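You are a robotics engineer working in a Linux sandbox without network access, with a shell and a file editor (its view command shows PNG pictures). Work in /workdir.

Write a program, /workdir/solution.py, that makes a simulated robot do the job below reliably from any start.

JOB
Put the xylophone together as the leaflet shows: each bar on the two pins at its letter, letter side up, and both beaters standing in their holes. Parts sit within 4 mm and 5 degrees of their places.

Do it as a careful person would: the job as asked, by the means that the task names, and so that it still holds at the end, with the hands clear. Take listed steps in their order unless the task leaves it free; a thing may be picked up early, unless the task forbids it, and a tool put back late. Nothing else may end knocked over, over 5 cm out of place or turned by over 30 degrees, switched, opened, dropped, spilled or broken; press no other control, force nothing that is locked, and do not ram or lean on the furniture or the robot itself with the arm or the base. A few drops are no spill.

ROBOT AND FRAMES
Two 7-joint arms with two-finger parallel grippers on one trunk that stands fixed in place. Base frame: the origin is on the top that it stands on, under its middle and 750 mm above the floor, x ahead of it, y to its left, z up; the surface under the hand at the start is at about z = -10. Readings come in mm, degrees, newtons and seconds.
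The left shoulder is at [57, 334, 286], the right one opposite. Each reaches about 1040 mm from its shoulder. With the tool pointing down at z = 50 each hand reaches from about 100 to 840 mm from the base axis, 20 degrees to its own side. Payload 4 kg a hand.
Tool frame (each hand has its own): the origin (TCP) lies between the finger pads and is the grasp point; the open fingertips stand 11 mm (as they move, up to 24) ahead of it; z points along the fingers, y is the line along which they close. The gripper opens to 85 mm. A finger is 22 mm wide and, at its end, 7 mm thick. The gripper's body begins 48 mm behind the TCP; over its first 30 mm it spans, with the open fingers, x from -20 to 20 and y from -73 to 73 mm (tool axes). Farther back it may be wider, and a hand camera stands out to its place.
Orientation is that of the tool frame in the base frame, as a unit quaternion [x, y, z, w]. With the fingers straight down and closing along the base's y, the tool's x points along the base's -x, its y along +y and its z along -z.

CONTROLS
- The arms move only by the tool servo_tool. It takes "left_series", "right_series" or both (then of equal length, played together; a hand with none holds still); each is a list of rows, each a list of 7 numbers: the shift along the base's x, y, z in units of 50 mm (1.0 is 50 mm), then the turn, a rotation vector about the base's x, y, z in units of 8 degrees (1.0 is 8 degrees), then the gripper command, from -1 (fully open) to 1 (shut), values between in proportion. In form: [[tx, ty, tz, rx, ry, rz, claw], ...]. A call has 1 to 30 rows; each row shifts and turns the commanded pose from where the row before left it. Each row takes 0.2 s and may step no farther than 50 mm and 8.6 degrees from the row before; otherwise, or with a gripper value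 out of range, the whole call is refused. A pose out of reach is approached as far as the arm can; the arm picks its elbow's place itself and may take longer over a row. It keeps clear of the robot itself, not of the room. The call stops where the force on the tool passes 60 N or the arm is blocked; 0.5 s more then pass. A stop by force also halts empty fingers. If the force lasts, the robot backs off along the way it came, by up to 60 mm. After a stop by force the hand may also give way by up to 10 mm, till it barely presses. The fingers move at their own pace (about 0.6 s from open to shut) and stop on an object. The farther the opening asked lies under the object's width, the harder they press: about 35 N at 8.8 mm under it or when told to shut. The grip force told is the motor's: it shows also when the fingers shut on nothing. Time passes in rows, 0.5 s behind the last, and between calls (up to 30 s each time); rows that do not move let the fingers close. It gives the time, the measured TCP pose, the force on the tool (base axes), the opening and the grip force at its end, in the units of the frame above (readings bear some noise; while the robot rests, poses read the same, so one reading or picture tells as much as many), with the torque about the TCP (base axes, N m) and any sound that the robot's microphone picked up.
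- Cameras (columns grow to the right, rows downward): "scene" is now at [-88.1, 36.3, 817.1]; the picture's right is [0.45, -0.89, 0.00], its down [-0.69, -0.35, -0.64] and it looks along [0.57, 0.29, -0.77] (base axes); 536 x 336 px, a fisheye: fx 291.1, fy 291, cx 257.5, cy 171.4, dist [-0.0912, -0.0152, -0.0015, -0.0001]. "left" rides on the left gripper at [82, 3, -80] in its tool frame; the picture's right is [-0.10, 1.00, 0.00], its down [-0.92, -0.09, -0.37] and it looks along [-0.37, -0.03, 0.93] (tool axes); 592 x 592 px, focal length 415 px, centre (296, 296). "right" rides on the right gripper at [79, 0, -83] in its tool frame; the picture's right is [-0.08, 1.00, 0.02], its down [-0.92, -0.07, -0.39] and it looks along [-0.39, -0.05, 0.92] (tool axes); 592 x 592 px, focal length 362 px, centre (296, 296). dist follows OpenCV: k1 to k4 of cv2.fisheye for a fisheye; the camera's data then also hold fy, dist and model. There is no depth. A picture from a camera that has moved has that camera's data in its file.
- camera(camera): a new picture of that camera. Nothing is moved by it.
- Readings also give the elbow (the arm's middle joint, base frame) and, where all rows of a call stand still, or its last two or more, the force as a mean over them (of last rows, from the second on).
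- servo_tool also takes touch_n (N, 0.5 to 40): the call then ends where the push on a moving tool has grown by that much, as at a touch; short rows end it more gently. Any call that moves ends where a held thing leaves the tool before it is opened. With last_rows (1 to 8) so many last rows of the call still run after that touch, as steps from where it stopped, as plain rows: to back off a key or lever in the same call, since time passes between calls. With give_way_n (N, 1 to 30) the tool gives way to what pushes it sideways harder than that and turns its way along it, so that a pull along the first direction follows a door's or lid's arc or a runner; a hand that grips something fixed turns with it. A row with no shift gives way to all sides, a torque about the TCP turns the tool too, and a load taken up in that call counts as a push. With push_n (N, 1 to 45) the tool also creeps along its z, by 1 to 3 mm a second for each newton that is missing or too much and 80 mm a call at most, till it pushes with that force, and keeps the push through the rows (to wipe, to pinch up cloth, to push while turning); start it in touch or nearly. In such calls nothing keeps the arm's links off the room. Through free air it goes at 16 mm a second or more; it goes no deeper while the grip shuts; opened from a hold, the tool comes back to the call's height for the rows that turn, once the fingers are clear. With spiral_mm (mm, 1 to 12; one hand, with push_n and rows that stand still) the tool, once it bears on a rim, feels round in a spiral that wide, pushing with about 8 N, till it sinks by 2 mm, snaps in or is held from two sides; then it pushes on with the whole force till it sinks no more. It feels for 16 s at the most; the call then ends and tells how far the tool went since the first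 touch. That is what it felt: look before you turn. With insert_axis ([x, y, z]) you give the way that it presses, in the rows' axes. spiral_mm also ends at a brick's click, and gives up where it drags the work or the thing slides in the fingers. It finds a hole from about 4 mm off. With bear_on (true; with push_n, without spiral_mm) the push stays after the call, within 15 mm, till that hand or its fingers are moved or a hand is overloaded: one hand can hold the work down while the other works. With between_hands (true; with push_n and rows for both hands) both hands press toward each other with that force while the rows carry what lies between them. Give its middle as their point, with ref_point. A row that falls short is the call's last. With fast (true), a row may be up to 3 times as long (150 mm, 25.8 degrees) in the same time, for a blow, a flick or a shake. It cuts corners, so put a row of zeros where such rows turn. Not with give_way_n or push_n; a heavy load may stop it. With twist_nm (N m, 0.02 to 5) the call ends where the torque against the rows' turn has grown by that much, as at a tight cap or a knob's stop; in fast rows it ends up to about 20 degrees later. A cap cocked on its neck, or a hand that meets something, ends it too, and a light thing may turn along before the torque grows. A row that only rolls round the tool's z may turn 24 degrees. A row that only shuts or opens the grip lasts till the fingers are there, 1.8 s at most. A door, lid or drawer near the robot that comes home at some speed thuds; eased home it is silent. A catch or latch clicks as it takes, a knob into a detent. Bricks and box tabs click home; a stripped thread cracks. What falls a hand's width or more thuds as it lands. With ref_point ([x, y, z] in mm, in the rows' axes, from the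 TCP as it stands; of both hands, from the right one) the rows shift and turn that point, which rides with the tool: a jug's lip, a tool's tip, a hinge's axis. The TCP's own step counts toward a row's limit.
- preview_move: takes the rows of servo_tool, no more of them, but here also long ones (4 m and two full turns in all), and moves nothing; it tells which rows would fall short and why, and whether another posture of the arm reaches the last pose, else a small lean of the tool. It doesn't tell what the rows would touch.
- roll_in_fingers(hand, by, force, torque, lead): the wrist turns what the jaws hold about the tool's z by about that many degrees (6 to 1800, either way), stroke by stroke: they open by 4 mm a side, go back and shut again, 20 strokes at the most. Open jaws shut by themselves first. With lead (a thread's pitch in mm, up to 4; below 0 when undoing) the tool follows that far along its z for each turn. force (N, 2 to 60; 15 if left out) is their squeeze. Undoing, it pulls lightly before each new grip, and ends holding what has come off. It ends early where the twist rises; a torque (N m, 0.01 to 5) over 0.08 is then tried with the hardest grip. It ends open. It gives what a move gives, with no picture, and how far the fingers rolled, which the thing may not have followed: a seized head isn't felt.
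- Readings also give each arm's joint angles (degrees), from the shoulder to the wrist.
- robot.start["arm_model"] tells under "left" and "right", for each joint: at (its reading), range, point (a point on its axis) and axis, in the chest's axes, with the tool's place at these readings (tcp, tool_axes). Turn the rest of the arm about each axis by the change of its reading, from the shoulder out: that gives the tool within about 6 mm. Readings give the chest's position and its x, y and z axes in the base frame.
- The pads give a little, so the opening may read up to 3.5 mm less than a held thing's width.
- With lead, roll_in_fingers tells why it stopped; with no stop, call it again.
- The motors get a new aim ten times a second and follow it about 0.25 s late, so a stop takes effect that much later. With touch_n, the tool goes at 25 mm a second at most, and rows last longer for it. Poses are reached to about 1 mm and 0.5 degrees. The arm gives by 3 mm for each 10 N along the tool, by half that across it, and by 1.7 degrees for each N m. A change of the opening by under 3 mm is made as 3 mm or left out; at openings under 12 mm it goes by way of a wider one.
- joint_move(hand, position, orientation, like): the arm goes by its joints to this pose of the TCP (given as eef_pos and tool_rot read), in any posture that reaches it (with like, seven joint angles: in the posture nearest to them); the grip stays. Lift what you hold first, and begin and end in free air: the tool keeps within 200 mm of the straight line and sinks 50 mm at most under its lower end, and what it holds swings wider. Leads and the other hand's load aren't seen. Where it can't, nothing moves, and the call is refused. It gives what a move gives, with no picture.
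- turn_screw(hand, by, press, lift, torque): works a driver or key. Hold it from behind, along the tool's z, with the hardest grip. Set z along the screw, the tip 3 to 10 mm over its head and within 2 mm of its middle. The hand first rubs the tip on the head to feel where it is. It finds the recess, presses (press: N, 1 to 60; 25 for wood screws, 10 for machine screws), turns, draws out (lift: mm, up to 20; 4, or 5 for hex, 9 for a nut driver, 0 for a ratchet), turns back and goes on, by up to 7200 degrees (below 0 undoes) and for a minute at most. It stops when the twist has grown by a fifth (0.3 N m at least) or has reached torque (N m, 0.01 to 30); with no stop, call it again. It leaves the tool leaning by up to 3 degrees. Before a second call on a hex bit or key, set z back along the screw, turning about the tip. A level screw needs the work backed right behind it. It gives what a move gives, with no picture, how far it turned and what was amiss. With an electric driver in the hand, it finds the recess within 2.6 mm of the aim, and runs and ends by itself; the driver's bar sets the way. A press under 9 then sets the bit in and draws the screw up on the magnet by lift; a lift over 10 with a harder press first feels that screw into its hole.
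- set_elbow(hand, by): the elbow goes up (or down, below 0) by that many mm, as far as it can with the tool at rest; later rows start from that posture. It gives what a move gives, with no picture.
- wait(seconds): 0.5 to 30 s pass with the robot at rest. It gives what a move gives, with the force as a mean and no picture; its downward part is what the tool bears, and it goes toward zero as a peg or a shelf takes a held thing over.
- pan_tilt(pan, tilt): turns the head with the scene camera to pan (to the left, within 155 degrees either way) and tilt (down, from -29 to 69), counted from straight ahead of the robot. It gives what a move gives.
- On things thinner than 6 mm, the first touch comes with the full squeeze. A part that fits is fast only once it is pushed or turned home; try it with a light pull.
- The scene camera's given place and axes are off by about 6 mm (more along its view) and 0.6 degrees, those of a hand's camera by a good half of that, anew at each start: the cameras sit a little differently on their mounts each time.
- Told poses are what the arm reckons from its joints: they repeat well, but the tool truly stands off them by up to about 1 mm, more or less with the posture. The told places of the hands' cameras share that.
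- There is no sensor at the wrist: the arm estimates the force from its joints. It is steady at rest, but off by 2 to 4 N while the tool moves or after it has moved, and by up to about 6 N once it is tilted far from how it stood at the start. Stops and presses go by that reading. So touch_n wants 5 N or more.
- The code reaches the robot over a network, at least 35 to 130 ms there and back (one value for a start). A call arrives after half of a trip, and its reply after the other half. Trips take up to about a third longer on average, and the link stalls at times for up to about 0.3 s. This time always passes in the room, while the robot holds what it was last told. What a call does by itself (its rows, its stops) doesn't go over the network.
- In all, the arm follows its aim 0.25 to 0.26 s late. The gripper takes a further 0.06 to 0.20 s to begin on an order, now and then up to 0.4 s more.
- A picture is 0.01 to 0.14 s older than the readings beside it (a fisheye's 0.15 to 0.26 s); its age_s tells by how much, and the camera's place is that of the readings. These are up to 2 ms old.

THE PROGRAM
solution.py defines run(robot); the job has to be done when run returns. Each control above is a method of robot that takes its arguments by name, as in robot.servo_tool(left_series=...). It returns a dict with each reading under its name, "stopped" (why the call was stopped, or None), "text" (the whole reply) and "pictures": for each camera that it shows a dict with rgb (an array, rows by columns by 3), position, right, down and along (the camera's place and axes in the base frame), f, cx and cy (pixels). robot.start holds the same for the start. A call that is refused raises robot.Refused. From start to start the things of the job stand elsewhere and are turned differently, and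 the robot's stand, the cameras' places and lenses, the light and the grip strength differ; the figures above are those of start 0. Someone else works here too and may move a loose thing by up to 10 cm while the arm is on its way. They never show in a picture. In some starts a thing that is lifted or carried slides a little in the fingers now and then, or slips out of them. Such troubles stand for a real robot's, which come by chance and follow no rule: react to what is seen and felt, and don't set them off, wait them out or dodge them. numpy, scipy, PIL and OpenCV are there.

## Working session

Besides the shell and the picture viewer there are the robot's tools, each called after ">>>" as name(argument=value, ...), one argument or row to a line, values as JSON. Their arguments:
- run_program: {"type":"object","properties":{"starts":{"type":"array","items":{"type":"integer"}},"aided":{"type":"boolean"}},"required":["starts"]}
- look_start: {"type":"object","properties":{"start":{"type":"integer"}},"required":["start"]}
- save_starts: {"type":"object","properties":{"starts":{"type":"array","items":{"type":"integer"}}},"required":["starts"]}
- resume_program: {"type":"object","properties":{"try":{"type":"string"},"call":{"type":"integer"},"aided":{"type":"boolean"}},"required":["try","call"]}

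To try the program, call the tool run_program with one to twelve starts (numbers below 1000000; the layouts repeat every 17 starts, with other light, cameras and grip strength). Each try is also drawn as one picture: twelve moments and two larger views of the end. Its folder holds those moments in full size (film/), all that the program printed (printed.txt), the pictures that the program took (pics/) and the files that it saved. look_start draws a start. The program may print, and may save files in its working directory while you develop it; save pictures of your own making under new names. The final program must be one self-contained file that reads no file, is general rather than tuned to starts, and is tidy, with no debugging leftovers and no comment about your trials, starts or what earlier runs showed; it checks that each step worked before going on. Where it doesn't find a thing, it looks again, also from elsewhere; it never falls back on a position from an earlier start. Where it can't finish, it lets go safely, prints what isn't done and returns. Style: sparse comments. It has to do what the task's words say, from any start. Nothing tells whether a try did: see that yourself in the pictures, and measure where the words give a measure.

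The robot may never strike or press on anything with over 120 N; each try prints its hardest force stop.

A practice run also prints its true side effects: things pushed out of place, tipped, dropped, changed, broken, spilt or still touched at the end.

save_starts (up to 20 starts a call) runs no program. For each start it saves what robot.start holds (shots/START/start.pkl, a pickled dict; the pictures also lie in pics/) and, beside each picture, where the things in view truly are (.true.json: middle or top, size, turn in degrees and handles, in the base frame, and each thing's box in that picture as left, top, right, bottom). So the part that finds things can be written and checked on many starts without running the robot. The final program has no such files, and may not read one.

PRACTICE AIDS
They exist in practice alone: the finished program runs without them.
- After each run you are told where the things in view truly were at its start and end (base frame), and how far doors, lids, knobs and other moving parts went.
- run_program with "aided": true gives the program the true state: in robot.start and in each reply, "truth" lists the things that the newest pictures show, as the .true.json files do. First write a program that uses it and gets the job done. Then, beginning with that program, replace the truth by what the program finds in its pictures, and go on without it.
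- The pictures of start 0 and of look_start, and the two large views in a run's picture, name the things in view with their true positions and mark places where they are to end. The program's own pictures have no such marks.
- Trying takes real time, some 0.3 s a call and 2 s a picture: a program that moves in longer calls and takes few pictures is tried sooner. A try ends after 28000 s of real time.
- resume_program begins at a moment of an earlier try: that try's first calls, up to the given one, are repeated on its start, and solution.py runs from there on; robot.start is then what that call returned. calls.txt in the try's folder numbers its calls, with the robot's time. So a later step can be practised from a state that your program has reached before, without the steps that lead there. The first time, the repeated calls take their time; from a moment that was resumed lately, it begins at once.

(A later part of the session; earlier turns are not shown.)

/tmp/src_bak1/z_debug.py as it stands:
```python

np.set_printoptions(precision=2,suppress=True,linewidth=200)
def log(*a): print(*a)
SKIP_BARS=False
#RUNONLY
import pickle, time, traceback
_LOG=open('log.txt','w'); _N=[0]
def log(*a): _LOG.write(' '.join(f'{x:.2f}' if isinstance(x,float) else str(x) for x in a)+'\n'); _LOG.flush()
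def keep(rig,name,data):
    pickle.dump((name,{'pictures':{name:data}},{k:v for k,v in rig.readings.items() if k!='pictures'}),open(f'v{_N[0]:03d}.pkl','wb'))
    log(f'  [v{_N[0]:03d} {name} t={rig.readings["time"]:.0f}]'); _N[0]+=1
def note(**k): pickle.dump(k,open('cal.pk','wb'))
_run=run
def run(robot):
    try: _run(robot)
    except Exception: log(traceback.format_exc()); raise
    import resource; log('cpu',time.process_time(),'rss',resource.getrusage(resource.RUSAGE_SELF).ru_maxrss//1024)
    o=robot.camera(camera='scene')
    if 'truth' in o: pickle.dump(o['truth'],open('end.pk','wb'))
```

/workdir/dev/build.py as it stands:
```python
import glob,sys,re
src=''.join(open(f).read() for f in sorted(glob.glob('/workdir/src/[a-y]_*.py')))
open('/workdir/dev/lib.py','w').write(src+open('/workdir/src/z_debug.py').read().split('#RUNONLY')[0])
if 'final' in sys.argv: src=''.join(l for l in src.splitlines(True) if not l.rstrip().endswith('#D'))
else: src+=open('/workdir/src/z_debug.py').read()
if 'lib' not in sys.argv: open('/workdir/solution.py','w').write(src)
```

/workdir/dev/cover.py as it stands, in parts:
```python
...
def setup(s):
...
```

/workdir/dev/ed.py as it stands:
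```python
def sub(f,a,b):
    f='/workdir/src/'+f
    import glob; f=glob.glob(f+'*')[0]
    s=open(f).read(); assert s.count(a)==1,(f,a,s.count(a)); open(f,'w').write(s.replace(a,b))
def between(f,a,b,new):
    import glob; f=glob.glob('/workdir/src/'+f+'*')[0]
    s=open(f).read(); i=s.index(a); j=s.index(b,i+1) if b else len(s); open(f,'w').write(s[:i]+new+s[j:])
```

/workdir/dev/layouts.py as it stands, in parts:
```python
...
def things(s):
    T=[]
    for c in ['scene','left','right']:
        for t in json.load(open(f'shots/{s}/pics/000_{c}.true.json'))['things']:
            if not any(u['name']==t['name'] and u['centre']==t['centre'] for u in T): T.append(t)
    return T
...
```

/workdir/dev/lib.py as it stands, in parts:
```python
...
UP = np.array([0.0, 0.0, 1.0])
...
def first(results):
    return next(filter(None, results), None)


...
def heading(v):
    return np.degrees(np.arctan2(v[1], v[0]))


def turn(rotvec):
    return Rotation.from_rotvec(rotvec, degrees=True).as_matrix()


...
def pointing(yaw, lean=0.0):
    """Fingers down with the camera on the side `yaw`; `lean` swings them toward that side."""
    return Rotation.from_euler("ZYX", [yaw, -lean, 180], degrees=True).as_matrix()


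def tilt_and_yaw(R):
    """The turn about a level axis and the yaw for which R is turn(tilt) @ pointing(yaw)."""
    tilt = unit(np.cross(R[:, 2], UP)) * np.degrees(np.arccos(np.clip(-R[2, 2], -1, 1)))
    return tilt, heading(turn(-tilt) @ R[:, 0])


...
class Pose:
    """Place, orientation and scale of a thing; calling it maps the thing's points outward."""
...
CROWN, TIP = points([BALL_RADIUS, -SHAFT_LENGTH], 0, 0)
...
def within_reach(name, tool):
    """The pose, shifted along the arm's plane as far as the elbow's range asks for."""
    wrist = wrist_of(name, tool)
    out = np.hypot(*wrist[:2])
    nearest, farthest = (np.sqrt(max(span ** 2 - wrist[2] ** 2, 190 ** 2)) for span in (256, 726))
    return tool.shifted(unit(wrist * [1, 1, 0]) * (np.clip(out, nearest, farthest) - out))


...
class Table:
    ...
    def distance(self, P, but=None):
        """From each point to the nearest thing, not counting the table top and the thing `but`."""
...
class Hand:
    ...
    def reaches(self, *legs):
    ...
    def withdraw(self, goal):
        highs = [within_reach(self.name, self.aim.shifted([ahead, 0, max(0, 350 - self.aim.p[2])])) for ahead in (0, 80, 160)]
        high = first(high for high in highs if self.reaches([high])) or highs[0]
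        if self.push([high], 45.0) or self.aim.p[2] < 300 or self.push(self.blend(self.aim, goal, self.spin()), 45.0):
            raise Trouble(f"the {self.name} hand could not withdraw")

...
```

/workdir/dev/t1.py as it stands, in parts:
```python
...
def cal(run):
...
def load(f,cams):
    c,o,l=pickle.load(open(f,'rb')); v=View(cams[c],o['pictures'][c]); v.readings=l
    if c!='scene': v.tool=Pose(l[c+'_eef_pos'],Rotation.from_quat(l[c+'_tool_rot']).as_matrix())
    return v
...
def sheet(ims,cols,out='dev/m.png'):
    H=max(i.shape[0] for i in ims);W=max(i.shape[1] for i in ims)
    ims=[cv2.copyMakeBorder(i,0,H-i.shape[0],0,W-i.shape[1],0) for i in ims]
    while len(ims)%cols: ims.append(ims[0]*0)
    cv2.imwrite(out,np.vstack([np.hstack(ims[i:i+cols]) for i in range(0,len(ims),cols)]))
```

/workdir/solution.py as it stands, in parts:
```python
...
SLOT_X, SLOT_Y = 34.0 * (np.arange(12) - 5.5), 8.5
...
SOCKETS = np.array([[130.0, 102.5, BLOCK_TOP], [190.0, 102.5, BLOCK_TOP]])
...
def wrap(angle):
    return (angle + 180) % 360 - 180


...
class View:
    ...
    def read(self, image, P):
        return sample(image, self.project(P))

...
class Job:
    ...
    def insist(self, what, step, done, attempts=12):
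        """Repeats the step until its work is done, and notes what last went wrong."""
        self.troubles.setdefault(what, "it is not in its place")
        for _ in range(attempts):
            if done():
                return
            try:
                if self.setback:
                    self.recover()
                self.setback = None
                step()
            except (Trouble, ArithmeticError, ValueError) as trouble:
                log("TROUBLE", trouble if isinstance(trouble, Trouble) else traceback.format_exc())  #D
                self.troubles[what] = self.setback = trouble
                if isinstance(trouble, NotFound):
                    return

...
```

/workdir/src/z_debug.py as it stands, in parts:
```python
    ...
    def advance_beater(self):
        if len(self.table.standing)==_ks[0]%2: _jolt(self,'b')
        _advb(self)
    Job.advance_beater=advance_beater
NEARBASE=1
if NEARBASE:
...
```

```bash
cd /workdir && python3 dev/ev.py 039 | cut -c1-160; for s in 80 82 83; do echo == $s; grep -v "beater fit\|elbow\|  \[v\|unlike\|  frame \| error \|seated" runs/039_start$s/log.txt | uniq | awk '/laying by base/{c=22} c-->0' | grep -v "bar fit" | cut -c1-150 | head -60; done
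```

```text
039_start80 t=997]  frame moved 0.9 bars<=2.8 beaters [(1.6, 0), (0.2, 0)] nudges | 6 6 0> 10 0> 1 | 1 | 1 0
    BAR A v040 !! laying by base [112.68 434.97 3.51] -0.13
    BAR A v043 draggings
    BAR c v055 !! laying by base [ 95.13 432.73 3.51] 3.15
    BAR c v058 bar_relayings
    BAR e v071 !! laying by base [ 109.13 -419.55 3.51] 7.13
    BAR e v074 draggings
    BAR f v082 !! laying by base [111.89 417.27 3.51] -0.62
    BAR f v085 draggings
    BAR f v087 bar_relayings
039_start82 t=1101]  BAD A 489 frame moved 1.1 bars<=1.9 beaters [(2.2, 0), (1.5, 0)] nudges | 16 16 0> 12 0> 12 0> 12 0> 1 | 6 6 0> 16 0> 1 | 2 1 | | | 1 1
    BAR F v029 !! laying by base [ 69.86 -417.56 6.86] -9.08
    BAR F v032 bar_relayings
    BAR A v046 !! laying by base [ 69.89 417.35 6.86] 11.27
    BAR A v049 TROUBLE no hand can take it
    BAR A v049 TROUBLE no hand can take it
   x4 BAR A v049 TROUBLE no hand can take it
   x8 BAR A v049 TROUBLE no hand can take it
    BAR c v054 !! laying by base [ 109.84 -403.95 6.86] 14.72
    BAR e v067 !! laying by base [ 113.42 -417.6 6.86] 9.00
    BAR e v070 draggings
039_start83 t=926]  frame moved 0.8 bars<=2.0 beaters [(1.3, 0), (1.1, 0)] nudges | 1 | 1 | 1 2
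    BAR F v029 !! laying by base [ 71.55 401.93 11.91] 3.36
    BAR F v030 TROUBLE it is not where it was seen
    BAR A v046 !! laying by base [ 68.53 407.02 11.91] 9.82
    BAR A v049 draggings
    BAR c v062 !! laying by base [ 78.32 420.38 11.91] 1.07
    BAR c v065 bar_relayings
    BAR e v079 !! laying by base [ 70.91 431.41 11.91] 14.13
    BAR e v082 draggings
    BAR f v089 !! laying by base [115.68 417.97 11.91] -6.75
    BAR f v092 bar_relayings
    BAR f v095 TROUBLE the left hand could not withdraw
    BAR f v097 TROUBLE the left hand could not withdraw
    BEATER 2 v124 !! 909.00 stopped in row 2 (right hand): it sank and bears again, or is held from two sides; the com
    BEATER 2 v124 spiral [0.87 5.8 1.78] [-1.3 1.9 5. ]
== 80
!! laying by base [112.68 434.97   3.51] -0.13
   sees A(0.4,moved 0.5)
   gap -0.15 [1.2 0.1 1.2] [  13.1   57.3    8.7   79.1    1.3   72.9 -163.4]
   sees A(0.2)
   grasp left cost 141.20 hold [ 7.5  -0.   26.94] 40.00 open 37.00 goal [142.29 444.75   3.51] [-0.64 -0.   -0.77]
   draggings
   sees A(0.6,moved 0.9)
   dragged [18.78  7.91 -0.07] [-8.9 -5.2 21.8]
   sees A(0.6)
   grasp left cost 49.86 hold [ 8.6  -0.   26.42] -40.00 open 35.65 goal [ 313.13 -101.12   43.24] [-0.64  0.05 -0.77]
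   mountings
   sees A(0.4,moved 0.7)
   gap -0.15 [-0.2 -0.4  1.9] [  -6.1   48.9   20.   131.4    1.3   38.7 -156.1]
   down False [ 0.14 -0.26 13.21] 13.06 [-0.8 -0.7 -0.1]
BAR H
!! laying by base [ 95.13 432.73   3.51] 3.15
   sees c(0.1,moved 0.5) f(0.2,moved 0.2)
   gap -0.15 [ 0.7 -0.6  1.3] [  0.8  47.8 -16.6 111.    3.9  51.3 157.9]
   sees c(0.3)
   grasp left cost 80.48 hold [42.31 -0.   54.7 ] -40.00 open 35.65 goal [235.   213.52   3.51] [-0.64  0.   -0.77]
   bar_relayings
   sees c(0.2,moved 0.3)
   gap -0.15 [-1.1  0.1 -0.1] [   0.4   51.3   30.4  130.9  -11.9   41.2 -144. ]
   sees c(-0.0) f(0.0,moved 0.1)
   grasp right cost 2.08 hold [ 0.   -0.   13.26] 0.00 open 35.65 goal [ 307.85 -165.22   43.24] [-0. -0. -1.]
   mountings
   sees c(0.3,moved 0.6) f(0.1,moved 0.8)
   gap -0.15 [-0.7  0.5  1.2] [ 62.3  55.8 -20.9  77.9  22.6  50.6 -91.9]
   down False [ 0.79  0.63 12.91] 12.98 [0.1 1.3 1.2]
BAR d
!! laying by base [ 109.13 -419.55    3.51] 7.13
   sees e(-0.0,moved 0.9)
   gap -0.15 [0.7 0.8 0.3] [   6.    49.1   20.8  130.4   -2.6   40.6 -155.5]
   sees e(0.0)
   grasp right cost 144.16 hold [ 5.35 -0.   27.26] 23.51 open 37.00 goal [ 170.06 -431.68    3.51] [-0.06  0.5  -0.87]
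   draggings
   sees e(0.3,moved 0.4)
   dragged [ 59.2 -11.3   0.3] [-4.3 -0.2 12.1]
   sees e(0.1)
   grasp right cost 48.98 hold [ 0.02 -0.   17.96] -30.00 open 35.65 goal [ 302.57 -229.33   43.24] [-0.5   0.04 -0.87]
   mountings
   sees e(0.2,moved 0.2)
   gap -0.15 [0.2 1.1 0.6] [   7.4   45.2   32.5  139.4  -16.4   28.6 -132.9]
   down False [-0.83  0.44 13.09] 12.93 [-0.5 -0.3 -0.2]
!! laying by base [111.89 417.27   3.51] -0.62
   sees f(0.2,moved 1.0)
   gap -0.15 [ 1.1 -1.3  0.5] [ 13.   57.4 -13.6  90.7  -2.2  70.5 160.3]
   sees f(0.1)
   grasp left cost 154.86 hold [ 7.5  -0.   26.94] 40.00 open 37.00 goal [156.25 437.04   3.51] [-0.64  0.01 -0.77]
   draggings
   sees f(0.1,moved 0.5)
   dragged [53.66 19.37  0.03] [-0.1  1.6 19.4]
   sees f(0.2)
   grasp left cost 50.80 hold [10.18 -0.   23.82] -30.00 open 35.65 goal [340.   153.52   3.51] [-0.5   0.   -0.87]
   bar_relayings
   sees f(0.2,moved 0.5)
   gap -0.15 [-2.4 -0.3  0.3] [  -5.5   42.8   21.3  138.    -2.7   28.7 -150.6]
   sees f(-0.0)
   grasp left cost 2.17 hold [ 0.   -0.   13.26] 0.00 open 35.65 goal [ 299.93 -261.39   43.24] [-0. -0. -1.]
   mountings
== 82
!! laying by base [  69.86 -417.56    6.86] -9.08
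   sees F(0.5,moved 0.5) G(0.6,moved 0.6) d(0.3,moved 0.5) g(0.4,moved 0.5)
   gap 0.18 [-0.3 -1.  -0.7] [  -2.8   55.2   20.    98.2   -6.    67.9 -158.8]
   sees F(0.5)
   grasp right cost 88.17 hold [56.37 -0.   65.14] -40.00 open 37.52 goal [410.   459.09   6.86] [ 0.    0.64 -0.77]
   bar_relayings
   sees F(0.4,moved 0.2)
   gap 0.18 [ 1.2 -0.8 -0.6] [  -7.4   49.    23.9  131.5   -7.5   40.7 -152.2]
   sees F(0.4)
   grasp left cost 5.60 hold [ 0.   -0.   12.21] 0.00 open 37.52 goal [ 242.8  -107.62   49.73] [ 0.  0. -1.]
   mountings
   sees F(0.2,moved 0.9)
   gap 0.18 [-0.5  0.8  1.7] [ -1.1  39.5  27.1 121.5 -38.6  27.5 148.2]
!! laying by base [ 69.89 417.35   6.86] 11.27
   sees A(0.3,moved 1.2) H(0.2,moved 0.6) c(0.3,moved 0.2)
   gap 0.18 [-1.6  0.5  1.1] [  14.5   57.3   25.7   94.7  -15.6   73.2 -159.5]
   sees A(0.5)
TROUBLE no hand can take it
BAR H
   grasp right cost 2.18 hold [ 0.   -0.   12.21] 0.00 open 37.52 goal [243.33  -3.52  49.73] [-0. -0. -1.]
   mountings
   sees H(0.3,moved 0.5) c(0.4,moved 0.5)
   gap 0.18 [-0.3  0.8 -0.6] [ 62.4  66.4 -20.7  50.7  20.7  65.7 -84.7]
   down False [0.09 0.06 0.54] 0.50 [ 0.7  0.7 -0.8]
BAR c
   grasp left cost 63.32 hold [26.71 -0.   32.16] -30.00 open 37.52 goal [ 109.84 -403.95    6.86] [-0.48 -0.13 -0.87]
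!! laying by base [ 109.84 -403.95    6.86] 14.72
   sees c(0.2,moved 0.3)
   gap 0.18 [0.8 1.1 0.5] [ -0.4  49.2 -19.9 107.4  10.3  55.5 158.7]
   sees c(0.3)
   grasp right cost 10.63 hold [25.   -0.   12.21] 0.00 open 37.52 goal [243.51  31.19  49.73] [ 0.  0. -1.]
   mountings
   sees c(0.3,moved 0.4)
   gap 0.18 [-0.3  0.2  0.5] [ 54.7  62.4 -24.5  62.3  25.1  59.9  96.7]
   down False [-0.4  0.5 13.8] 13.79 [ 1.  -0.8 -3. ]
BAR d
   grasp left cost 10.25 hold [ 0.   -0.   12.21] 0.00 open 37.52 goal [243.69  65.89  49.73] [-0. -0. -1.]
   mountings
   sees d(0.1,moved 0.6)
   gap 0.18 [-1.7 -0.5  1.2] [ 56.6  70.6 -49.7  57.6  49.7  70.1 -89.4]
!! laying by base [ 113.42 -417.6     6.86] 9.00
   sees e(0.2,moved 0.9) f(0.2,moved 0.9)
   gap 0.18 [-1.2 -0.9 -2.4] [ 25.8  60.5 -31.9  93.6  -7.2  -0.4  53. ]
   sees e(0.4)
   grasp right cost 143.03 hold [ 5.35 -0.   27.26] 23.51 open 37.00 goal [ 174.6  -418.15    6.86] [-0.08  0.49 -0.87]
   draggings
   sees e(0.4,moved 1.4)
   dragged [60.83  0.39  0.26] [-2.5 -1.2 10.7]
   sees e(0.4)
   grasp right cost 41.85 hold [ 0.55 -0.   17.05] -30.00 open 37.52 goal [243.87 100.59  49.73] [-0.5   0.   -0.87]
   mountings
   sees e(0.3,moved 0.7)
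   gap 0.18 [ 1.7  2.2 -0.2] [   2.3   42.2   20.8  139.1   -2.6   28.1 -151.6]
   down False [ 0.02 -0.82 14.63] 14.45 [ 0.1  0.5 -2.2]
BAR f
== 83
!! laying by base [ 71.55 401.93  11.91] 3.36
   sees A(0.3,moved 0.3)
TROUBLE it is not where it was seen
   stray [-14.22 183.74  15.1  -95.69  -2.53  90.  ] 0.29
   sees F(-0.1) A(-0.2,moved 0.1) c(-0.1,moved 0.6) e(-0.3,moved 0.4)
   beaters []
   grasp left cost 7.03 hold [ 0.   -0.   12.31] 0.00 open 37.33 goal [223.33 128.18  54.47] [ 0. -0. -1.]
   mountings
   sees F(0.5,moved 1.2)
   gap -0.13 [ 0.5 -0.1  1.8] [ -6.4  40.9  19.3 111.4 -24.3  31.6 -41.9]
   down False [ 0.34  0.19 13.91] 14.59 [ 1.4 -0.6  1.1]
BAR G
   grasp right cost 33.99 hold [12.06 -0.   19.96] -20.00 open 37.33 goal [226.05  93.83  54.47] [-0.34 -0.03 -0.94]
   mountings
   sees G(0.6,moved 1.2)
!! laying by base [ 68.53 407.02  11.91] 9.82
   sees A(0.3,moved 0.1)
   gap -0.13 [-1.   0.3  1.2] [  57.6   55.5   31.3  103.1    5.2   54.  -134.2]
   sees A(0.4)
   grasp left cost 164.07 hold [ 7.5  -0.   26.94] 31.30 open 37.00 goal [121.74 446.78  11.91] [ 0.11 -0.63 -0.77]
   draggings
   sees A(1.4,moved 2.8)
   dragged [52.54 35.85  1.23] [-6.6 -2.9 17.4]
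   sees A(0.9) c(0.2,moved 4.0) e(0.3,moved 3.6)
   grasp left cost 48.53 hold [10.89 -0.   23.14] -30.00 open 37.33 goal [228.76  59.49  54.47] [-0.5  -0.04 -0.87]
   mountings
   sees A(0.4,moved 2.1)
   gap -0.13 [ 0.4 -0.2  2. ] [  -3.1   45.7   39.9  140.4  -24.5   31.8 -125.3]
!! laying by base [ 78.32 420.38  11.91] 1.07
   sees c(0.2,moved 4.0) e(0.1,moved 3.7)
   gap -0.13 [1.6 0.2 1.6] [-13.5  55.3 -25.3 101.7  16.9  68.1 159.6]
   sees c(0.2)
   grasp left cost 85.16 hold [45.96 -0.   56.54] -40.00 open 37.33 goal [410.   221.64  11.91] [ 0.    0.64 -0.77]
   bar_relayings
   sees c(0.1,moved 0.6)
   gap -0.13 [ 0.6 -0.4  1.3] [  -3.1   47.4   20.8  134.1   -2.6   38.4 -155.9]
   sees c(0.2)
   grasp left cost 5.41 hold [ 0.   -0.   12.31] 0.00 open 37.33 goal [234.2   -9.2   54.47] [ 0. -0. -1.]
   mountings
   sees c(0.2,moved 1.0)
   gap -0.13 [ 0.1 -1.2  0.7] [  14.    36.3   -4.3  122.     7.2   21.7 -114. ]
!! laying by base [ 70.91 431.41  11.91] 14.13
   sees e(0.3,moved 0.9)
   gap -0.13 [-1.  -0.3  1.6] [  21.    48.1   34.4  117.1  -21.8   53.5 -146.9]
   sees e(0.0)
   grasp left cost 143.19 hold [ 5.35 -0.   27.26] 23.51 open 37.00 goal [124.28 465.56  11.91] [ 0.12 -0.48 -0.87]
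   draggings
   sees e(0.8,moved 2.4)
   dragged [52.21 34.14  1.1 ] [-4.2 -2.7  9.8]
   sees e(0.4)
   grasp left cost 40.67 hold [ 0.49 -0.   17.14] -30.00 open 37.33 goal [239.64 -77.89  54.47] [-0.5  -0.04 -0.87]
   mountings
   sees e(0.4,moved 2.1)
   gap -0.13 [-0.1  0.3  2.4] [ -13.2   44.3   35.2  138.5  -17.1   31.2 -131.4]
   down False [-0.97 -0.45 14.36] 14.41 [-0.9 -0.6  1.8]
BAR f
   grasp left cost 69.72 hold [44.02 -0.   42.27] -30.00 open 37.33 goal [115.68 417.97  11.91] [-0.5   0.06 -0.87]
!! laying by base [115.68 417.97  11.91] -6.75
   sees f(0.3,moved 1.2)
   gap -0.13 [-0.6 -0.9  2.1] [ -25.7   52.9   19.3   91.6   -2.4   64.6 -151.4]
```

```bash
cd /workdir && grep -v "beater fit\|bar fit" runs/039_start83/log.txt | awk '/v092/,/v100/; /v120/,/v126/' | cut -c1-200; cat > dev/q1.py <<'E'
import sys; sys.path.insert(0,'dev')
from t1 import *
run=sys.argv[1]
F,cams,L=cal(run)
ims=[]
for n in map(int,sys.argv[2:]):
    v=load(f'{run}/v{n:03d}.pkl',cams); ims.append(cv2.resize(v.rgb[...,::-1].astype(np.uint8),None,fx=.8,fy=.8,interpolation=cv2.INTER_AREA))
sheet(ims,3)
E
python3 dev/q1.py runs/039_start83 30 95 96 122 123 124
```

```text
  [v092 left t=683]
   sees f(0.2)
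   grasp left cost 73.13 hold [28.89 -0.   42.21] -40.00 open 37.33 goal [410.    71.64  11.91] [ 0.    0.64 -0.77]
   bar_relayings
  [v093 left t=703]
   sees f(-0.0,moved 0.2)
  [v094 left t=706]
   gap -0.13 [0.4 0.2 1. ] [   9.6   49.2   28.7  133.8   -9.8   39.1 -146. ]
   elbow [  11.8   44.    31.9  134.1   -7.3   44.2 -146.5] [  -0.6   40.9   14.6  133.6    5.9   44.  -163.8]
  [v095 left t=723]
   sees f(0.4)
   preview 1 hort: row 1 (row 1: joint 6 at its end (1 is at the shoulder); short by 67.0 mm and 0.0 degrees; no clear po
   preview 1 hort: row 1 (row 1: joint 6 at its end (1 is at the shoulder); short by 64.0 mm and 0.0 degrees; no clear po
   preview 1 hort: row 1 (row 1: joint 6 at its end (1 is at the shoulder); short by 24.0 mm and 2.0 degrees; no clear po
TROUBLE the left hand could not withdraw
  [v096 scene t=727]
  [v097 left t=727]
   preview 1 hort: row 1 (row 1: joint 6 at its end (1 is at the shoulder); short by 58.0 mm and 1.0 degrees; no clear po
   preview 1 hort: row 1 (row 1: joint 6 at its end (1 is at the shoulder); short by 84.0 mm and 0.0 degrees; no clear po
   preview 1 hort: row 1 (row 1: joint 6 at its end (1 is at the shoulder); short by 116.0 mm and 1.0 degrees; no clear p
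TROUBLE the left hand could not withdraw
  [v098 scene t=731]
  [v099 left t=731]
   preview 1 hort: row 1 (row 1: joint 6 at its end (1 is at the shoulder); short by 53.0 mm and 0.0 degrees; no clear po
   preview 1 hort: row 1 (row 1: joint 6 at its end (1 is at the shoulder); short by 79.0 mm and 1.0 degrees; no clear po
   preview 1 hort: row 1 (row 1: joint 6 at its end (1 is at the shoulder); short by 110.0 mm and 1.0 degrees; no clear p
TROUBLE the left hand could not withdraw
  [v100 scene t=734]
  [v120 right t=872]
   beaters [array([ 425.62, -317.2 ,   17.71])]
   rest 0.83 [ 405.   -313.39   -2.27] 92.85
   beaters [array([ 426.61, -317.31,   17.22])]
   rest 0.89 [ 404.02 -312.87   -2.27] 93.50
   studied [ 426.   -317.15   18.74] 90.17
   grasp right cost 21.30 hold [60.39  0.   -5.68] 20.00 open 22.00 goal [335.47 -81.48 184.58] [ 0.31 -0.89 -0.34]
   beater_grasps 0
  [v121 right t=876]
  [v122 right t=879]
   gap -0.23 [-1.1  0.2  1.1] [ -5.9  39.2  15.3 118.5 -46.4  41.  -28.9]
  [v123 right t=889]
  [v124 right t=892]
   socket [ 1.45  0.77 -0.  ] [40]
   down [ 0.17  0.2  32.68] [-0.6  2.6  5.7]
   !! 909.00 stopped in row 2 (right hand): it sank and bears again, or is held from two sides; the commanded pose is now the measured one []
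   spiral [0.87 5.8  1.78] [-1.3  1.9  5. ]
  [v125 right t=915]
   ball [0.19 0.74 0.  ]
BEATER UP
  [v126 right t=918]
```

View /workdir/dev/m.png

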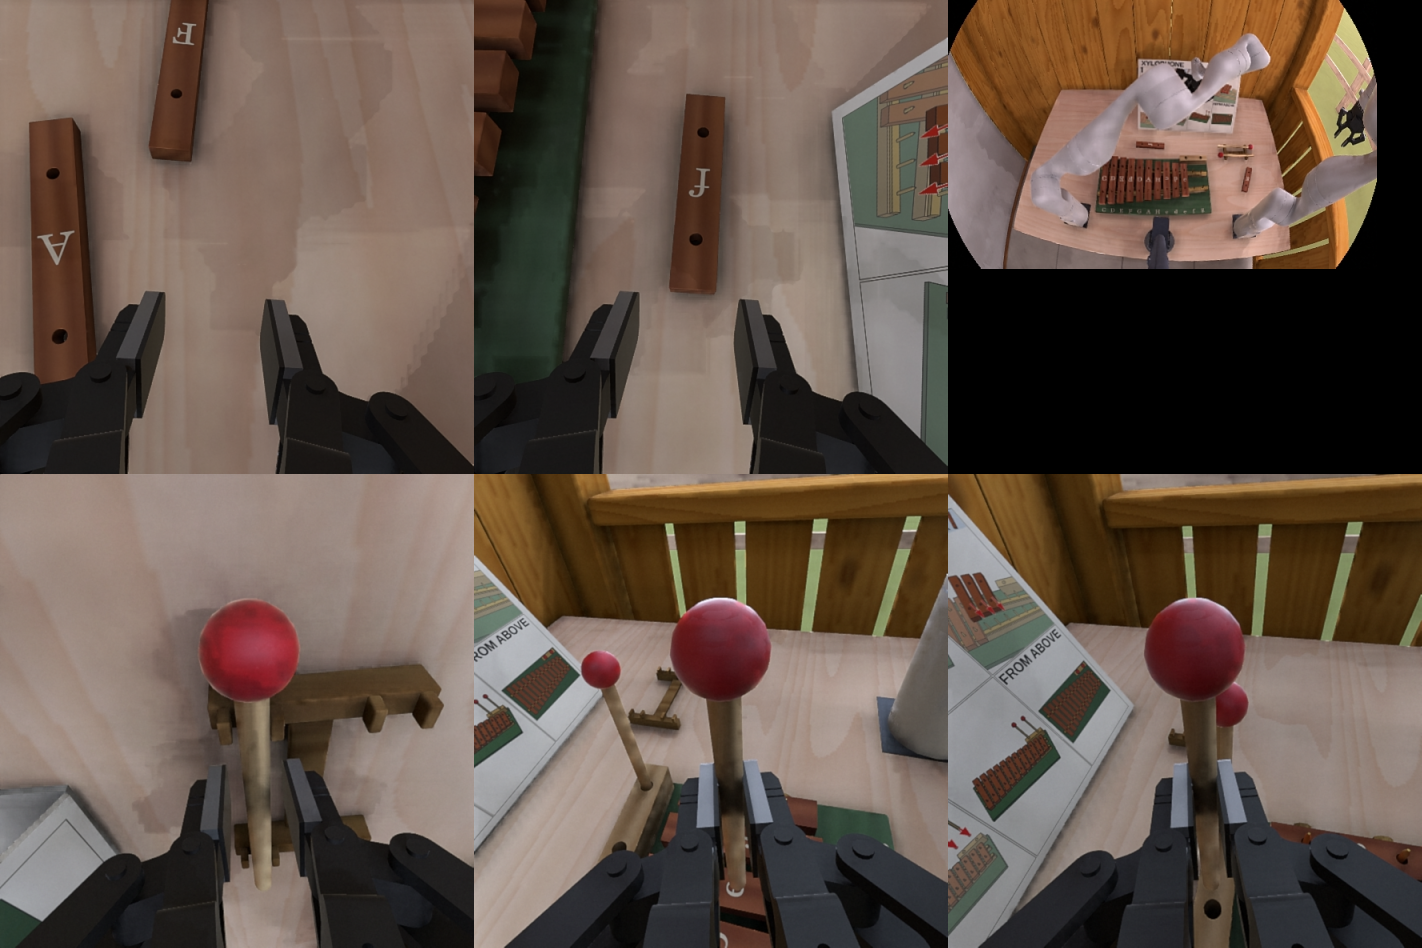

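```bash
cd /workdir && python3 - <<'E'
import sys; sys.path.insert(0,'dev')
from ed import *
sub('g_',"""        high = first(high for high in highs if self.reaches([high])) or highs[0]
""","""        highs += [within_reach(self.name, Pose(high.p, pointing(tilt_and_yaw(high.R)[1]))) for high in highs]
        high = first(high for high in highs if self.reaches([high])) or highs[0]
""")
sub('z_',"NEARBASE=1","NEARBASE=0")
E
python3 dev/build.py lib; (timeout 570 python3 dev/cover.py 3 2 > /tmp/c1.txt 2>&1 &) ; timeout 570 python3 dev/cover.py 4 2 > /tmp/c2.txt 2>&1; sleep 5; grep -hv "_bar \[" /tmp/c1.txt /tmp/c2.txt
```

```text
81 E NONE [ 148. -400.] -180 free 2.1 dy -260
{'relay_bar': 8, 'drag_bar': 7, 'mount_bar': 382, 'NONE': 1}
{'mount_bar': 376, 'relay_bar': 11, 'drag_bar': 10}
```

```bash
cd /workdir && cat > dev/cover2.py <<'E'
import sys; sys.path.insert(0,'dev')
from cover import *
rng=np.random.default_rng(int(sys.argv[1])); tally={}
for s in (0,1,2,3,21,5,6,24,8,9,10,28,12,81,14,15,16):
    job,t=setup(s); t.seated=set(range(12)); t.loose={}; sc=t.frame.scale
    B=[np.array(x['centre']) for x in things(s) if x['name']=='beater']
    if len(B)<2: continue
    mid=(B[0]+B[1])/2; mid[2]=t.frame.p[2]; yaw=heading(B[1]-B[0])+90
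    t.rest=Pose(mid,turn(yaw*UP),sc); n=0
    while n<int(sys.argv[2]):
        a=rng.uniform(0,6.283); r=rng.uniform(50,100); i=rng.integers(2); first_=rng.integers(2)
        p=B[i]+[r*np.cos(a),r*np.sin(a),0]; p[2]=mid[2]
        b=Pose(p,turn((yaw+180*rng.integers(2)+rng.uniform(-25,25))*UP),sc)@Pose([75,0,12.5],turn([0,-2.7,0]))
        o=Pose([*B[1-i][:2],mid[2]+20*sc],turn((yaw+180*rng.integers(2))*UP),sc)@Pose([75,0,0],np.eye(3))
        t.beaters=[o] if first_ else []; t.standing=set() if first_ else {int(rng.integers(2))}
        if t.distance(b(np.linspace(TIP,0*TIP,20))).min()<6 or t.distance(b.p[None]).min()<13: continue
        n+=1; t.beaters.append(b); job.tried=[]; used=[]
        job.study_beater=lambda r:r; job.take_beater=lambda *a:None
        for m in ('stand_beater','relay_beater'): setattr(job,m,lambda h,g,k,m=m:used.append((m,g)))
        try: job.advance_beater(); res=used[0][0]
        except NoWay: res='NONE'
        tally[res]=tally.get(res,0)+1
        if res=='NONE': print(s,res,'first' if first_ else t.standing,b.p[:2].round(),b(TIP)[:2].round(),flush=True)
print(tally)
E
(timeout 570 python3 dev/cover2.py 1 5 > /tmp/c1.txt 2>&1 &) ; timeout 570 python3 dev/cover2.py 2 5 > /tmp/c2.txt 2>&1; sleep 5; cat /tmp/c1.txt /tmp/c2.txt
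```

```text
{'stand_beater': 81, 'relay_beater': 4}
```

```bash
cd /workdir && sleep 20; cat /tmp/c1.txt /tmp/c2.txt; python3 dev/build.py final && grep -n "log(\|#D\|keep(\|note(\|note2(\|dbg\|traceback\|pickle\|open(" solution.py | grep -v "np.log(" ; awk 'length>132' solution.py | wc -l; wc -l solution.py; python3 -c "import solution"; python3 -m pyflakes solution.py 2>&1 | head; grep -n "#" solution.py | cut -c1-160; cp solution.py dev/final_v2.py
```

```text
16 NONE {0} [ 448. -275.] [ 455. -122.]
{'stand_beater': 80, 'relay_beater': 4, 'NONE': 1}
{'stand_beater': 81, 'relay_beater': 4}
1476:    def in_the_open(self, view, thing):
1483:        bars = {k: bar for k, bar in bars.items() if k not in table.seated and self.in_the_open(view, bar)}
0
1962 solution.py
python3.13: No module named pyflakes
11:# The kit at its nominal size, in mm; its actual scale is measured. The frame's x runs from C to g,
12:# its y from the letters to the beater block, and its z up from the table.
55:# ---------------------------------------------------------------- geometry
141:# ---------------------------------------------------------------- pictures
270:# ---------------------------------------------------------------- frame and leaflet
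437:# ---------------------------------------------------------------- bars
438:# A bar's own axes: origin in the middle of its lettered face, x along it, z out of that face.
649:# ---------------------------------------------------------------- beaters
650:# A beater's own axes: origin in the middle of its ball, x from the tip to the ball.
802:# ---------------------------------------------------------------- reach and clearance
971:# ---------------------------------------------------------------- arms
1042:        # The joints stick a little, so the aim is a better guess of the commanded pose than one reading.
1145:# ---------------------------------------------------------------- choosing grasps
1384:# ---------------------------------------------------------------- the job
1416:    # ---- finding things
1511:    # ---- taking and letting go
1563:    # ---- bars
1716:        # There is no room for a finger beside a seated bar, so there the bar slides the last bit down its pins.
1729:    # ---- beaters
1858:    # ---- the whole
```

>>> run_program(
  starts=[120,121,122],
)

```text
start 120: the program ran to its end; ended at 567 s after 435 calls; force stops 0; side effects: none; picture: runs/040_start120/film.png
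truly, at the start (base frame, mm): xylophone frame middle [260.0, 15.0, 33.0], turned -95.0 degrees; low c note bar middle [186.0, -420.0, 4.0], turned -101.0 degrees; low d note bar middle [159.0, -499.0, 4.0], turned -88.0 degrees; low e note bar middle [315.0, 440.0, 4.0], turned -95.0 degrees; low f note bar middle [262.0, 389.0, 4.0], turned 85.0 degrees; low g note bar middle [572.0, 298.0, 4.0], turned 53.0 degrees; low a note bar middle [128.0, -236.0, 4.0], turned 85.0 degrees; low h note bar middle [388.0, 511.0, 4.0], turned -92.0 degrees; high c note bar middle [388.0, 324.0, 4.0], turned -5.0 degrees; high d note bar middle [221.0, -302.0, 4.0], turned 84.0 degrees; high e note bar middle [213.0, -360.0, 4.0], turned 84.0 degrees; high f note bar middle [199.0, 298.0, 4.0], turned -93.0 degrees; high g note bar middle [217.0, 345.0, 4.0], turned 86.0 degrees; beater middle [346.0, -346.0, 6.0], turned -19.0 degrees; beater middle [393.0, -352.0, 14.0], turned 16.0 degrees; leaflet middle [571.0, -53.0, 124.0], turned -91.0 degrees
truly, at the end (base frame, mm): xylophone frame middle [260.0, 15.0, 33.0], turned -95.0 degrees; low c note bar middle [287.0, 214.0, 49.0], turned -95.0 degrees; low d note bar middle [285.0, 178.0, 49.0], turned -95.0 degrees; low e note bar middle [281.0, 141.0, 49.0], turned -95.0 degrees; low f note bar middle [278.0, 106.0, 49.0], turned 85.0 degrees; low g note bar middle [274.0, 69.0, 49.0], turned 85.0 degrees; low a note bar middle [271.0, 32.0, 49.0], turned -96.0 degrees; low h note bar middle [268.0, -4.0, 49.0], turned -95.0 degrees; high c note bar middle [264.0, -41.0, 49.0], turned 86.0 degrees; high d note bar middle [261.0, -77.0, 49.0], turned 84.0 degrees; high e note bar middle [257.0, -113.0, 49.0], turned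 83.0 degrees; high f note bar middle [254.0, -149.0, 49.0], turned -94.0 degrees; high g note bar middle [251.0, -186.0, 49.0], turned 85.0 degrees; beater middle [351.0, -199.0, 113.0], turned 108.0 degrees; beater middle [358.0, -134.0, 113.0], turned -56.0 degrees

start 121: the program ran to its end; ended at 806 s after 573 calls; force stops 0; side effects: none; picture: runs/040_start121/film.png
truly, at the start (base frame, mm): xylophone frame middle [317.0, -9.0, 28.0], turned -88.0 degrees; low c note bar middle [290.0, 438.0, -2.0], turned 86.0 degrees; low d note bar middle [224.0, 259.0, -2.0], turned 96.0 degrees; low e note bar middle [267.0, -277.0, -2.0], turned -90.0 degrees; low f note bar middle [268.0, -501.0, -2.0], turned 103.0 degrees; low g note bar middle [401.0, -567.0, -2.0], turned -91.0 degrees; low a note bar middle [222.0, 305.0, -2.0], turned 94.0 degrees; low h note bar middle [274.0, 376.0, -2.0], turned -91.0 degrees; high c note bar middle [288.0, -341.0, -2.0], turned 93.0 degrees; high d note bar middle [319.0, -420.0, -2.0], turned 90.0 degrees; high e note bar middle [235.0, 498.0, -2.0], turned -87.0 degrees; high f note bar middle [400.0, 313.0, -2.0], turned 1.0 degrees; high g note bar middle [508.0, 331.0, -2.0], turned 21.0 degrees; beater middle [428.0, -358.0, 11.0], turned -2.0 degrees; beater middle [476.0, -365.0, 11.0], turned -2.0 degrees; beater rest middle [452.0, -361.0, 2.0], turned -92.0 degrees
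truly, at the end (base frame, mm): xylophone frame middle [317.0, -9.0, 28.0], turned -88.0 degrees; low c note bar middle [321.0, 192.0, 43.0], turned 92.0 degrees; low d note bar middle [322.0, 156.0, 43.0], turned 92.0 degrees; low e note bar middle [323.0, 119.0, 43.0], turned 92.0 degrees; low f note bar middle [324.0, 81.0, 43.0], turned 92.0 degrees; low g note bar middle [325.0, 46.0, 43.0], turned -88.0 degrees; low a note bar middle [326.0, 8.0, 43.0], turned 92.0 degrees; low h note bar middle [328.0, -27.0, 43.0], turned -88.0 degrees; high c note bar middle [329.0, -64.0, 43.0], turned 92.0 degrees; high d note bar middle [330.0, -100.0, 43.0], turned 91.0 degrees; high e note bar middle [332.0, -137.0, 43.0], turned -88.0 degrees; high f note bar middle [331.0, -173.0, 43.0], turned -89.0 degrees; high g note bar middle [334.0, -211.0, 43.0], turned 92.0 degrees; beater middle [433.0, -210.0, 108.0], turned 117.0 degrees; beater middle [431.0, -147.0, 108.0], turned -49.0 degrees

start 122: the program ran to its end; ended at 559 s after 423 calls; force stops 0; side effects: none; picture: runs/040_start122/film.png
truly, at the start (base frame, mm): xylophone frame middle [277.0, -99.0, 27.0], turned -75.0 degrees; low c note bar middle [361.0, -593.0, -2.0], turned 108.0 degrees; low d note bar middle [337.0, -426.0, -2.0], turned -87.0 degrees; low e note bar middle [237.0, 255.0, -2.0], turned 77.0 degrees; low f note bar middle [340.0, 432.0, -2.0], turned -88.0 degrees; low g note bar middle [270.0, -475.0, -2.0], turned 92.0 degrees; low a note bar middle [226.0, -547.0, -2.0], turned 102.0 degrees; low h note bar middle [169.0, 203.0, -2.0], turned -87.0 degrees; high c note bar middle [263.0, -383.0, -2.0], turned 102.0 degrees; high d note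 bar middle [240.0, 161.0, -2.0], turned 94.0 degrees; high e note bar middle [253.0, 342.0, -2.0], turned -92.0 degrees; high f note bar middle [376.0, 234.0, -2.0], turned 4.0 degrees; high g note bar middle [550.0, 184.0, -2.0], turned 83.0 degrees; beater middle [515.0, -448.0, 10.0], turned -4.0 degrees; beater middle [561.0, -455.0, 0.0], turned -20.0 degrees; leaflet middle [597.0, -136.0, 114.0], turned -85.0 degrees
truly, at the end (base frame, mm): xylophone frame middle [277.0, -99.0, 27.0], turned -75.0 degrees; low c note bar middle [233.0, 92.0, 42.0], turned 106.0 degrees; low d note bar middle [243.0, 58.0, 42.0], turned -74.0 degrees; low e note bar middle [252.0, 24.0, 42.0], turned 106.0 degrees; low f note bar middle [263.0, -11.0, 42.0], turned -74.0 degrees; low g note bar middle [272.0, -44.0, 42.0], turned 106.0 degrees; low a note bar middle [282.0, -80.0, 42.0], turned 105.0 degrees; low h note bar middle [291.0, -114.0, 42.0], turned -73.0 degrees; high c note bar middle [300.0, -148.0, 42.0], turned 105.0 degrees; high d note bar middle [311.0, -183.0, 42.0], turned -73.0 degrees; high e note bar middle [319.0, -217.0, 42.0], turned -74.0 degrees; high f note bar middle [329.0, -252.0, 42.0], turned -73.0 degrees; high g note bar middle [338.0, -287.0, 42.0], turned 106.0 degrees; beater middle [417.0, -202.0, 105.0], turned 115.0 degrees; beater middle [435.0, -262.0, 105.0], turned 115.0 degrees
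```

```bash
cd /workdir && ls runs/040_start120 runs/040_start120/film; cat runs/040_start12*/printed.txt; grep -il "left the tool" runs/040_start12*/calls.txt; tail -3 runs/040_start121/calls.txt | cut -c1-250; grep -i "stop\|thud\|left the" runs/040_start121/calls.txt | cut -c1-220 | head; python3 -c "
import cv2; print(cv2.imread('runs/040_start120/film.png').shape)"; cat dev/ev.py | head -40
```

```text
runs/040_start120:
calls.txt
film
film.png
pics
printed.txt
solution.py

runs/040_start120/film:
00_0s.png
01_19s.png
02_54s.png
03_78s.png
04_102s.png
05_133s.png
06_182s.png
07_229s.png
08_287s.png
09_358s.png
10_465s.png
11_567s.png
571 800.5 s preview_move
572 801.6 s servo_tool
573 805.5 s servo_tool
(1000, 1280, 3)
import sys; sys.path.insert(0,'dev')
from t1 import *
import re
n=sys.argv[1] if len(sys.argv)>1 else sorted(os.listdir('runs'))[-1][:3]
for run in sorted(glob.glob(f'runs/{n}_*'),key=lambda r:int(re.findall(r'start(\d+)',r)[0])):
    L=open(run+'/log.txt').read().splitlines(); msg=''
    if os.path.exists(run+'/end.pk'):
        T=pickle.load(open(run+'/end.pk','rb')); T=T['things'] if isinstance(T,dict) else T
        F0=cal(run)[0]; t=[t for t in T if t['name']=='xylophone frame'][0]; mv=np.linalg.norm(F0.p[:2]-t['centre'][:2])
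        F=Pose([*t['centre'][:2],t['foot_top_z'][0]],F0.R if abs(wrap(heading(F0.R[:,0])-t['yaw']))<.6 else turn(t['yaw']*UP),F0.scale); tb=Table(F,F); e=[]
        for k in range(12):
            b=[t for t in T if t['name']==('low ' if k<7 else 'high ')+NOTES[k].lower()+' note bar']
            d=np.linalg.norm(tb.slot(k)(-7*UP)-b[0]['centre']) if b else 999; e.append(d)
            if d>3 or b[0]['tilt']>2: msg+=f' BAD {NOTES[k]} {d:.0f}'
        bt=[(round(float(min(np.linalg.norm((tb.socket(i)(TIP*.463)-t['centre'])*[1,1,.3]) for i in (0,1))),1),t['tilt']) for t in T if t['name']=='beater']
        msg+=f' frame moved {mv:.1f} bars<={max([x for x in e if x<=3]+[0]):.1f} beaters {bt}'
    msg+=' nudges '+' '.join((l.split()[-1].split('.')[0]+'>' if 'easing' in l else '-' if 'None' in l else '%.0f'%np.linalg.norm(np.array(l[9:-1].split(),float))) if l[0]==' ' else '|' for l in L if l.startswith(('   ball','   easing','BEATER')))
    print(run[5:],[l for l in L if ' t=' in l][-1].split()[-1],msg); cur=''; v=''; cnt={}
    for l in L:
        if l.startswith(('BAR','BEATER')): cur=l
        if l.startswith('  [v'): v=l[3:7]
        if 'TEST DROP' not in l and re.search('TROUBLE|!!|relayings|handover|draggings|spiral|  short|Error|STRAY',l): 
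            key=(cur,re.sub(r'[-\d. ]+','',l)); cnt[key]=cnt.get(key,0)+1
            if cnt[key] in (1,2,4,8): print("  ","x%d"%cnt[key] if cnt[key]>2 else "",cur,v,re.sub(r' +',' ',l.strip().replace('array',''))[:100])
```

View /workdir/runs/040_start121/film.png

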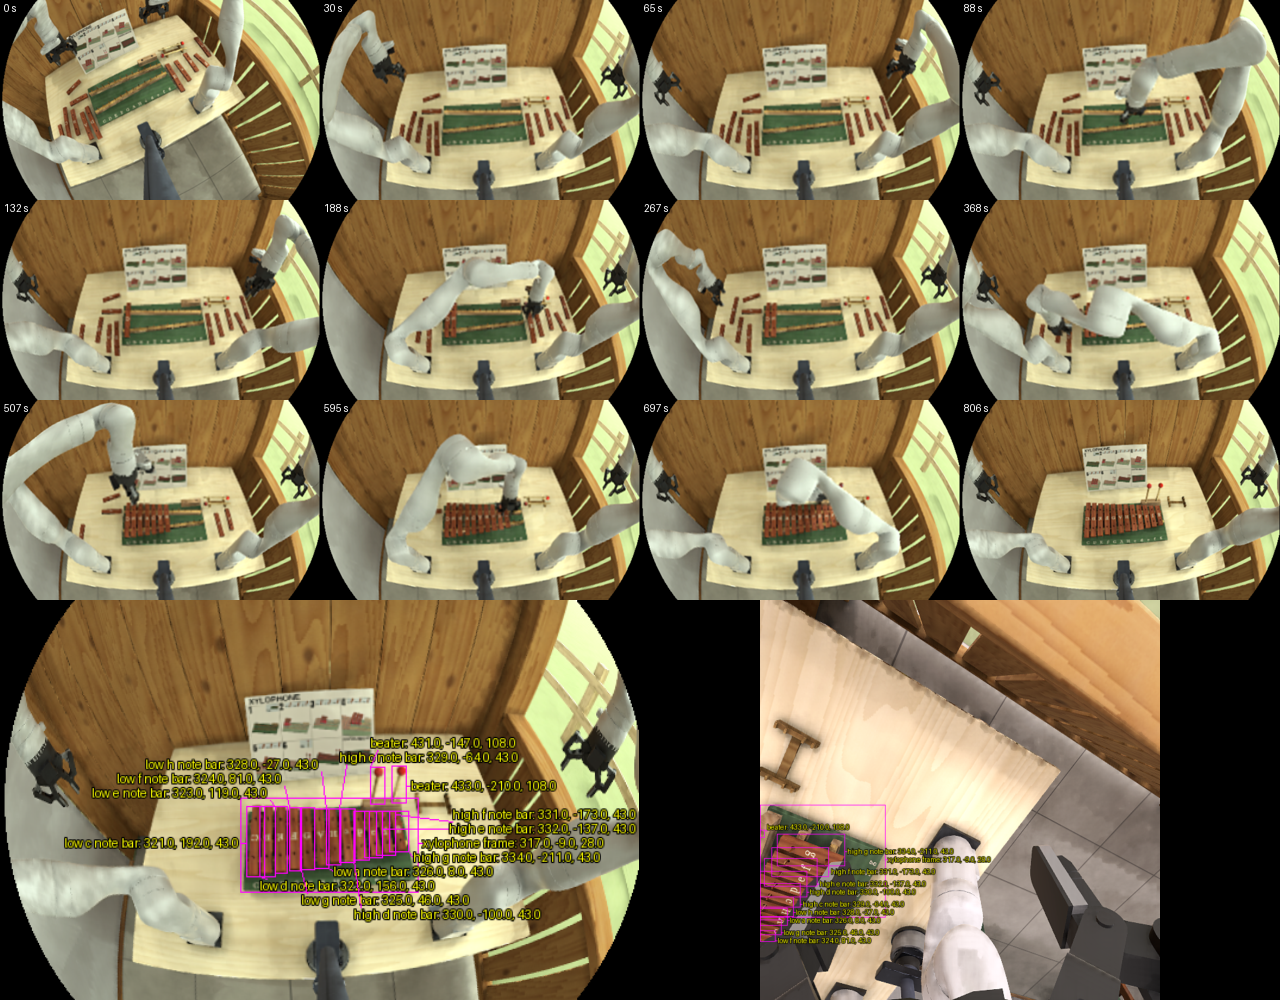

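```bash
cd /workdir && python3 - <<'E'
import sys; sys.path.insert(0,'dev')
from ed import *
sub('i_',"""                self.troubles[what] = self.setback = trouble
""","""                print(f"Setback with {what}: {trouble}.")
                self.troubles[what] = self.setback = trouble
""")
E
python3 dev/build.py final; cp solution.py dev/final_v3.py; python3 -c "import solution"; sed -n '/def insist/,/def assemble/p' solution.py
cat > dev/fin.py <<'E'
"""Reads lines: start; frame x y z yaw; 12 x (x y z yaw); 2 x (x y z)."""
import sys; sys.path.insert(0,'dev')
from t1 import *
from scipy.optimize import least_squares
for line in sys.stdin.read().strip().split('\n'):
    n=np.array(line.replace(';',' ').split(),float); f=n[1:5]; B=n[5:53].reshape(12,4); M=n[53:].reshape(2,3)
    pose=lambda x:Pose([f[0],f[1],0],turn(x[0]*UP),x[1])
    S=np.c_[SLOT_X,np.full(12,SLOT_Y),np.zeros(12)]
    x=least_squares(lambda x:(pose(x)(S)-B[:,:3])[:,:2].ravel(),[f[3],1],bounds=([f[3]-.5,.8],[f[3]+.5,1.2])).x
    e=np.linalg.norm((pose(x)(S)-B[:,:3])[:,:2],axis=1); a=np.abs(wrap(2*(B[:,3]-f[3]))/2)
    m=[np.linalg.norm((pose(x)(SOCKETS)-p)[:,:2],axis=1) for p in M]
    print(int(n[0]),f'bars<={e.max():.1f} mm, {a.max():.0f} deg, dz',((B[:,2]-f[2])-14.5*x[1]).round(1)[[B[:,2].argmin(),B[:,2].argmax()]],
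          'beaters',[(int(d.argmin()),float(d.min().round(1))) for d in m],'dz',((M[:,2]-f[2])-74.9*x[1]).round(1))
E
python3 dev/fin.py <<'E'
120; 260 15 33 -95; 287 214 49 -95 285 178 49 -95 281 141 49 -95 278 106 49 85 274 69 49 85 271 32 49 -96 268 -4 49 -95 264 -41 49 86 261 -77 49 84 257 -113 49 83 254 -149 49 -94 251 -186 49 85; 351 -199 113 358 -134 113
121; 317 -9 28 -88; 321 192 43 92 322 156 43 92 323 119 43 92 324 81 43 92 325 46 43 -88 326 8 43 92 328 -27 43 -88 329 -64 43 92 330 -100 43 91 332 -137 43 -88 331 -173 43 -89 334 -211 43 92; 433 -210 108 431 -147 108
122; 277 -99 27 -75; 233 92 42 106 243 58 42 -74 252 24 42 106 263 -11 42 -74 272 -44 42 106 282 -80 42 105 291 -114 42 -73 300 -148 42 105 311 -183 42 -73 319 -217 42 -74 329 -252 42 -73 338 -287 42 106; 417 -202 105 435 -262 105
E
```

```text
    def insist(self, what, step, done, attempts=12):
        """Repeats the step until its work is done, and notes what last went wrong."""
        self.troubles.setdefault(what, "it is not in its place")
        for _ in range(attempts):
            if done():
                return
            try:
                if self.setback:
                    self.recover()
                self.setback = None
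                step()
            except (Trouble, ArithmeticError, ValueError) as trouble:
                print(f"Setback with {what}: {trouble}.")
                self.troubles[what] = self.setback = trouble
                if isinstance(trouble, NotFound):
                    return

    def assemble(self):
120 bars<=1.0 mm, 2 deg, dz [0.4 0.4] beaters [(1, 0.6), (0, 1.2)] dz [-0.5 -0.5]
121 bars<=1.9 mm, 1 deg, dz [-0.6 -0.6] beaters [(1, 0.7), (0, 1.7)] dz [-0.6 -0.6]
122 bars<=1.5 mm, 2 deg, dz [-0.2 -0.2] beaters [(0, 0.4), (1, 1.1)] dz [-0.8 -0.8]
```

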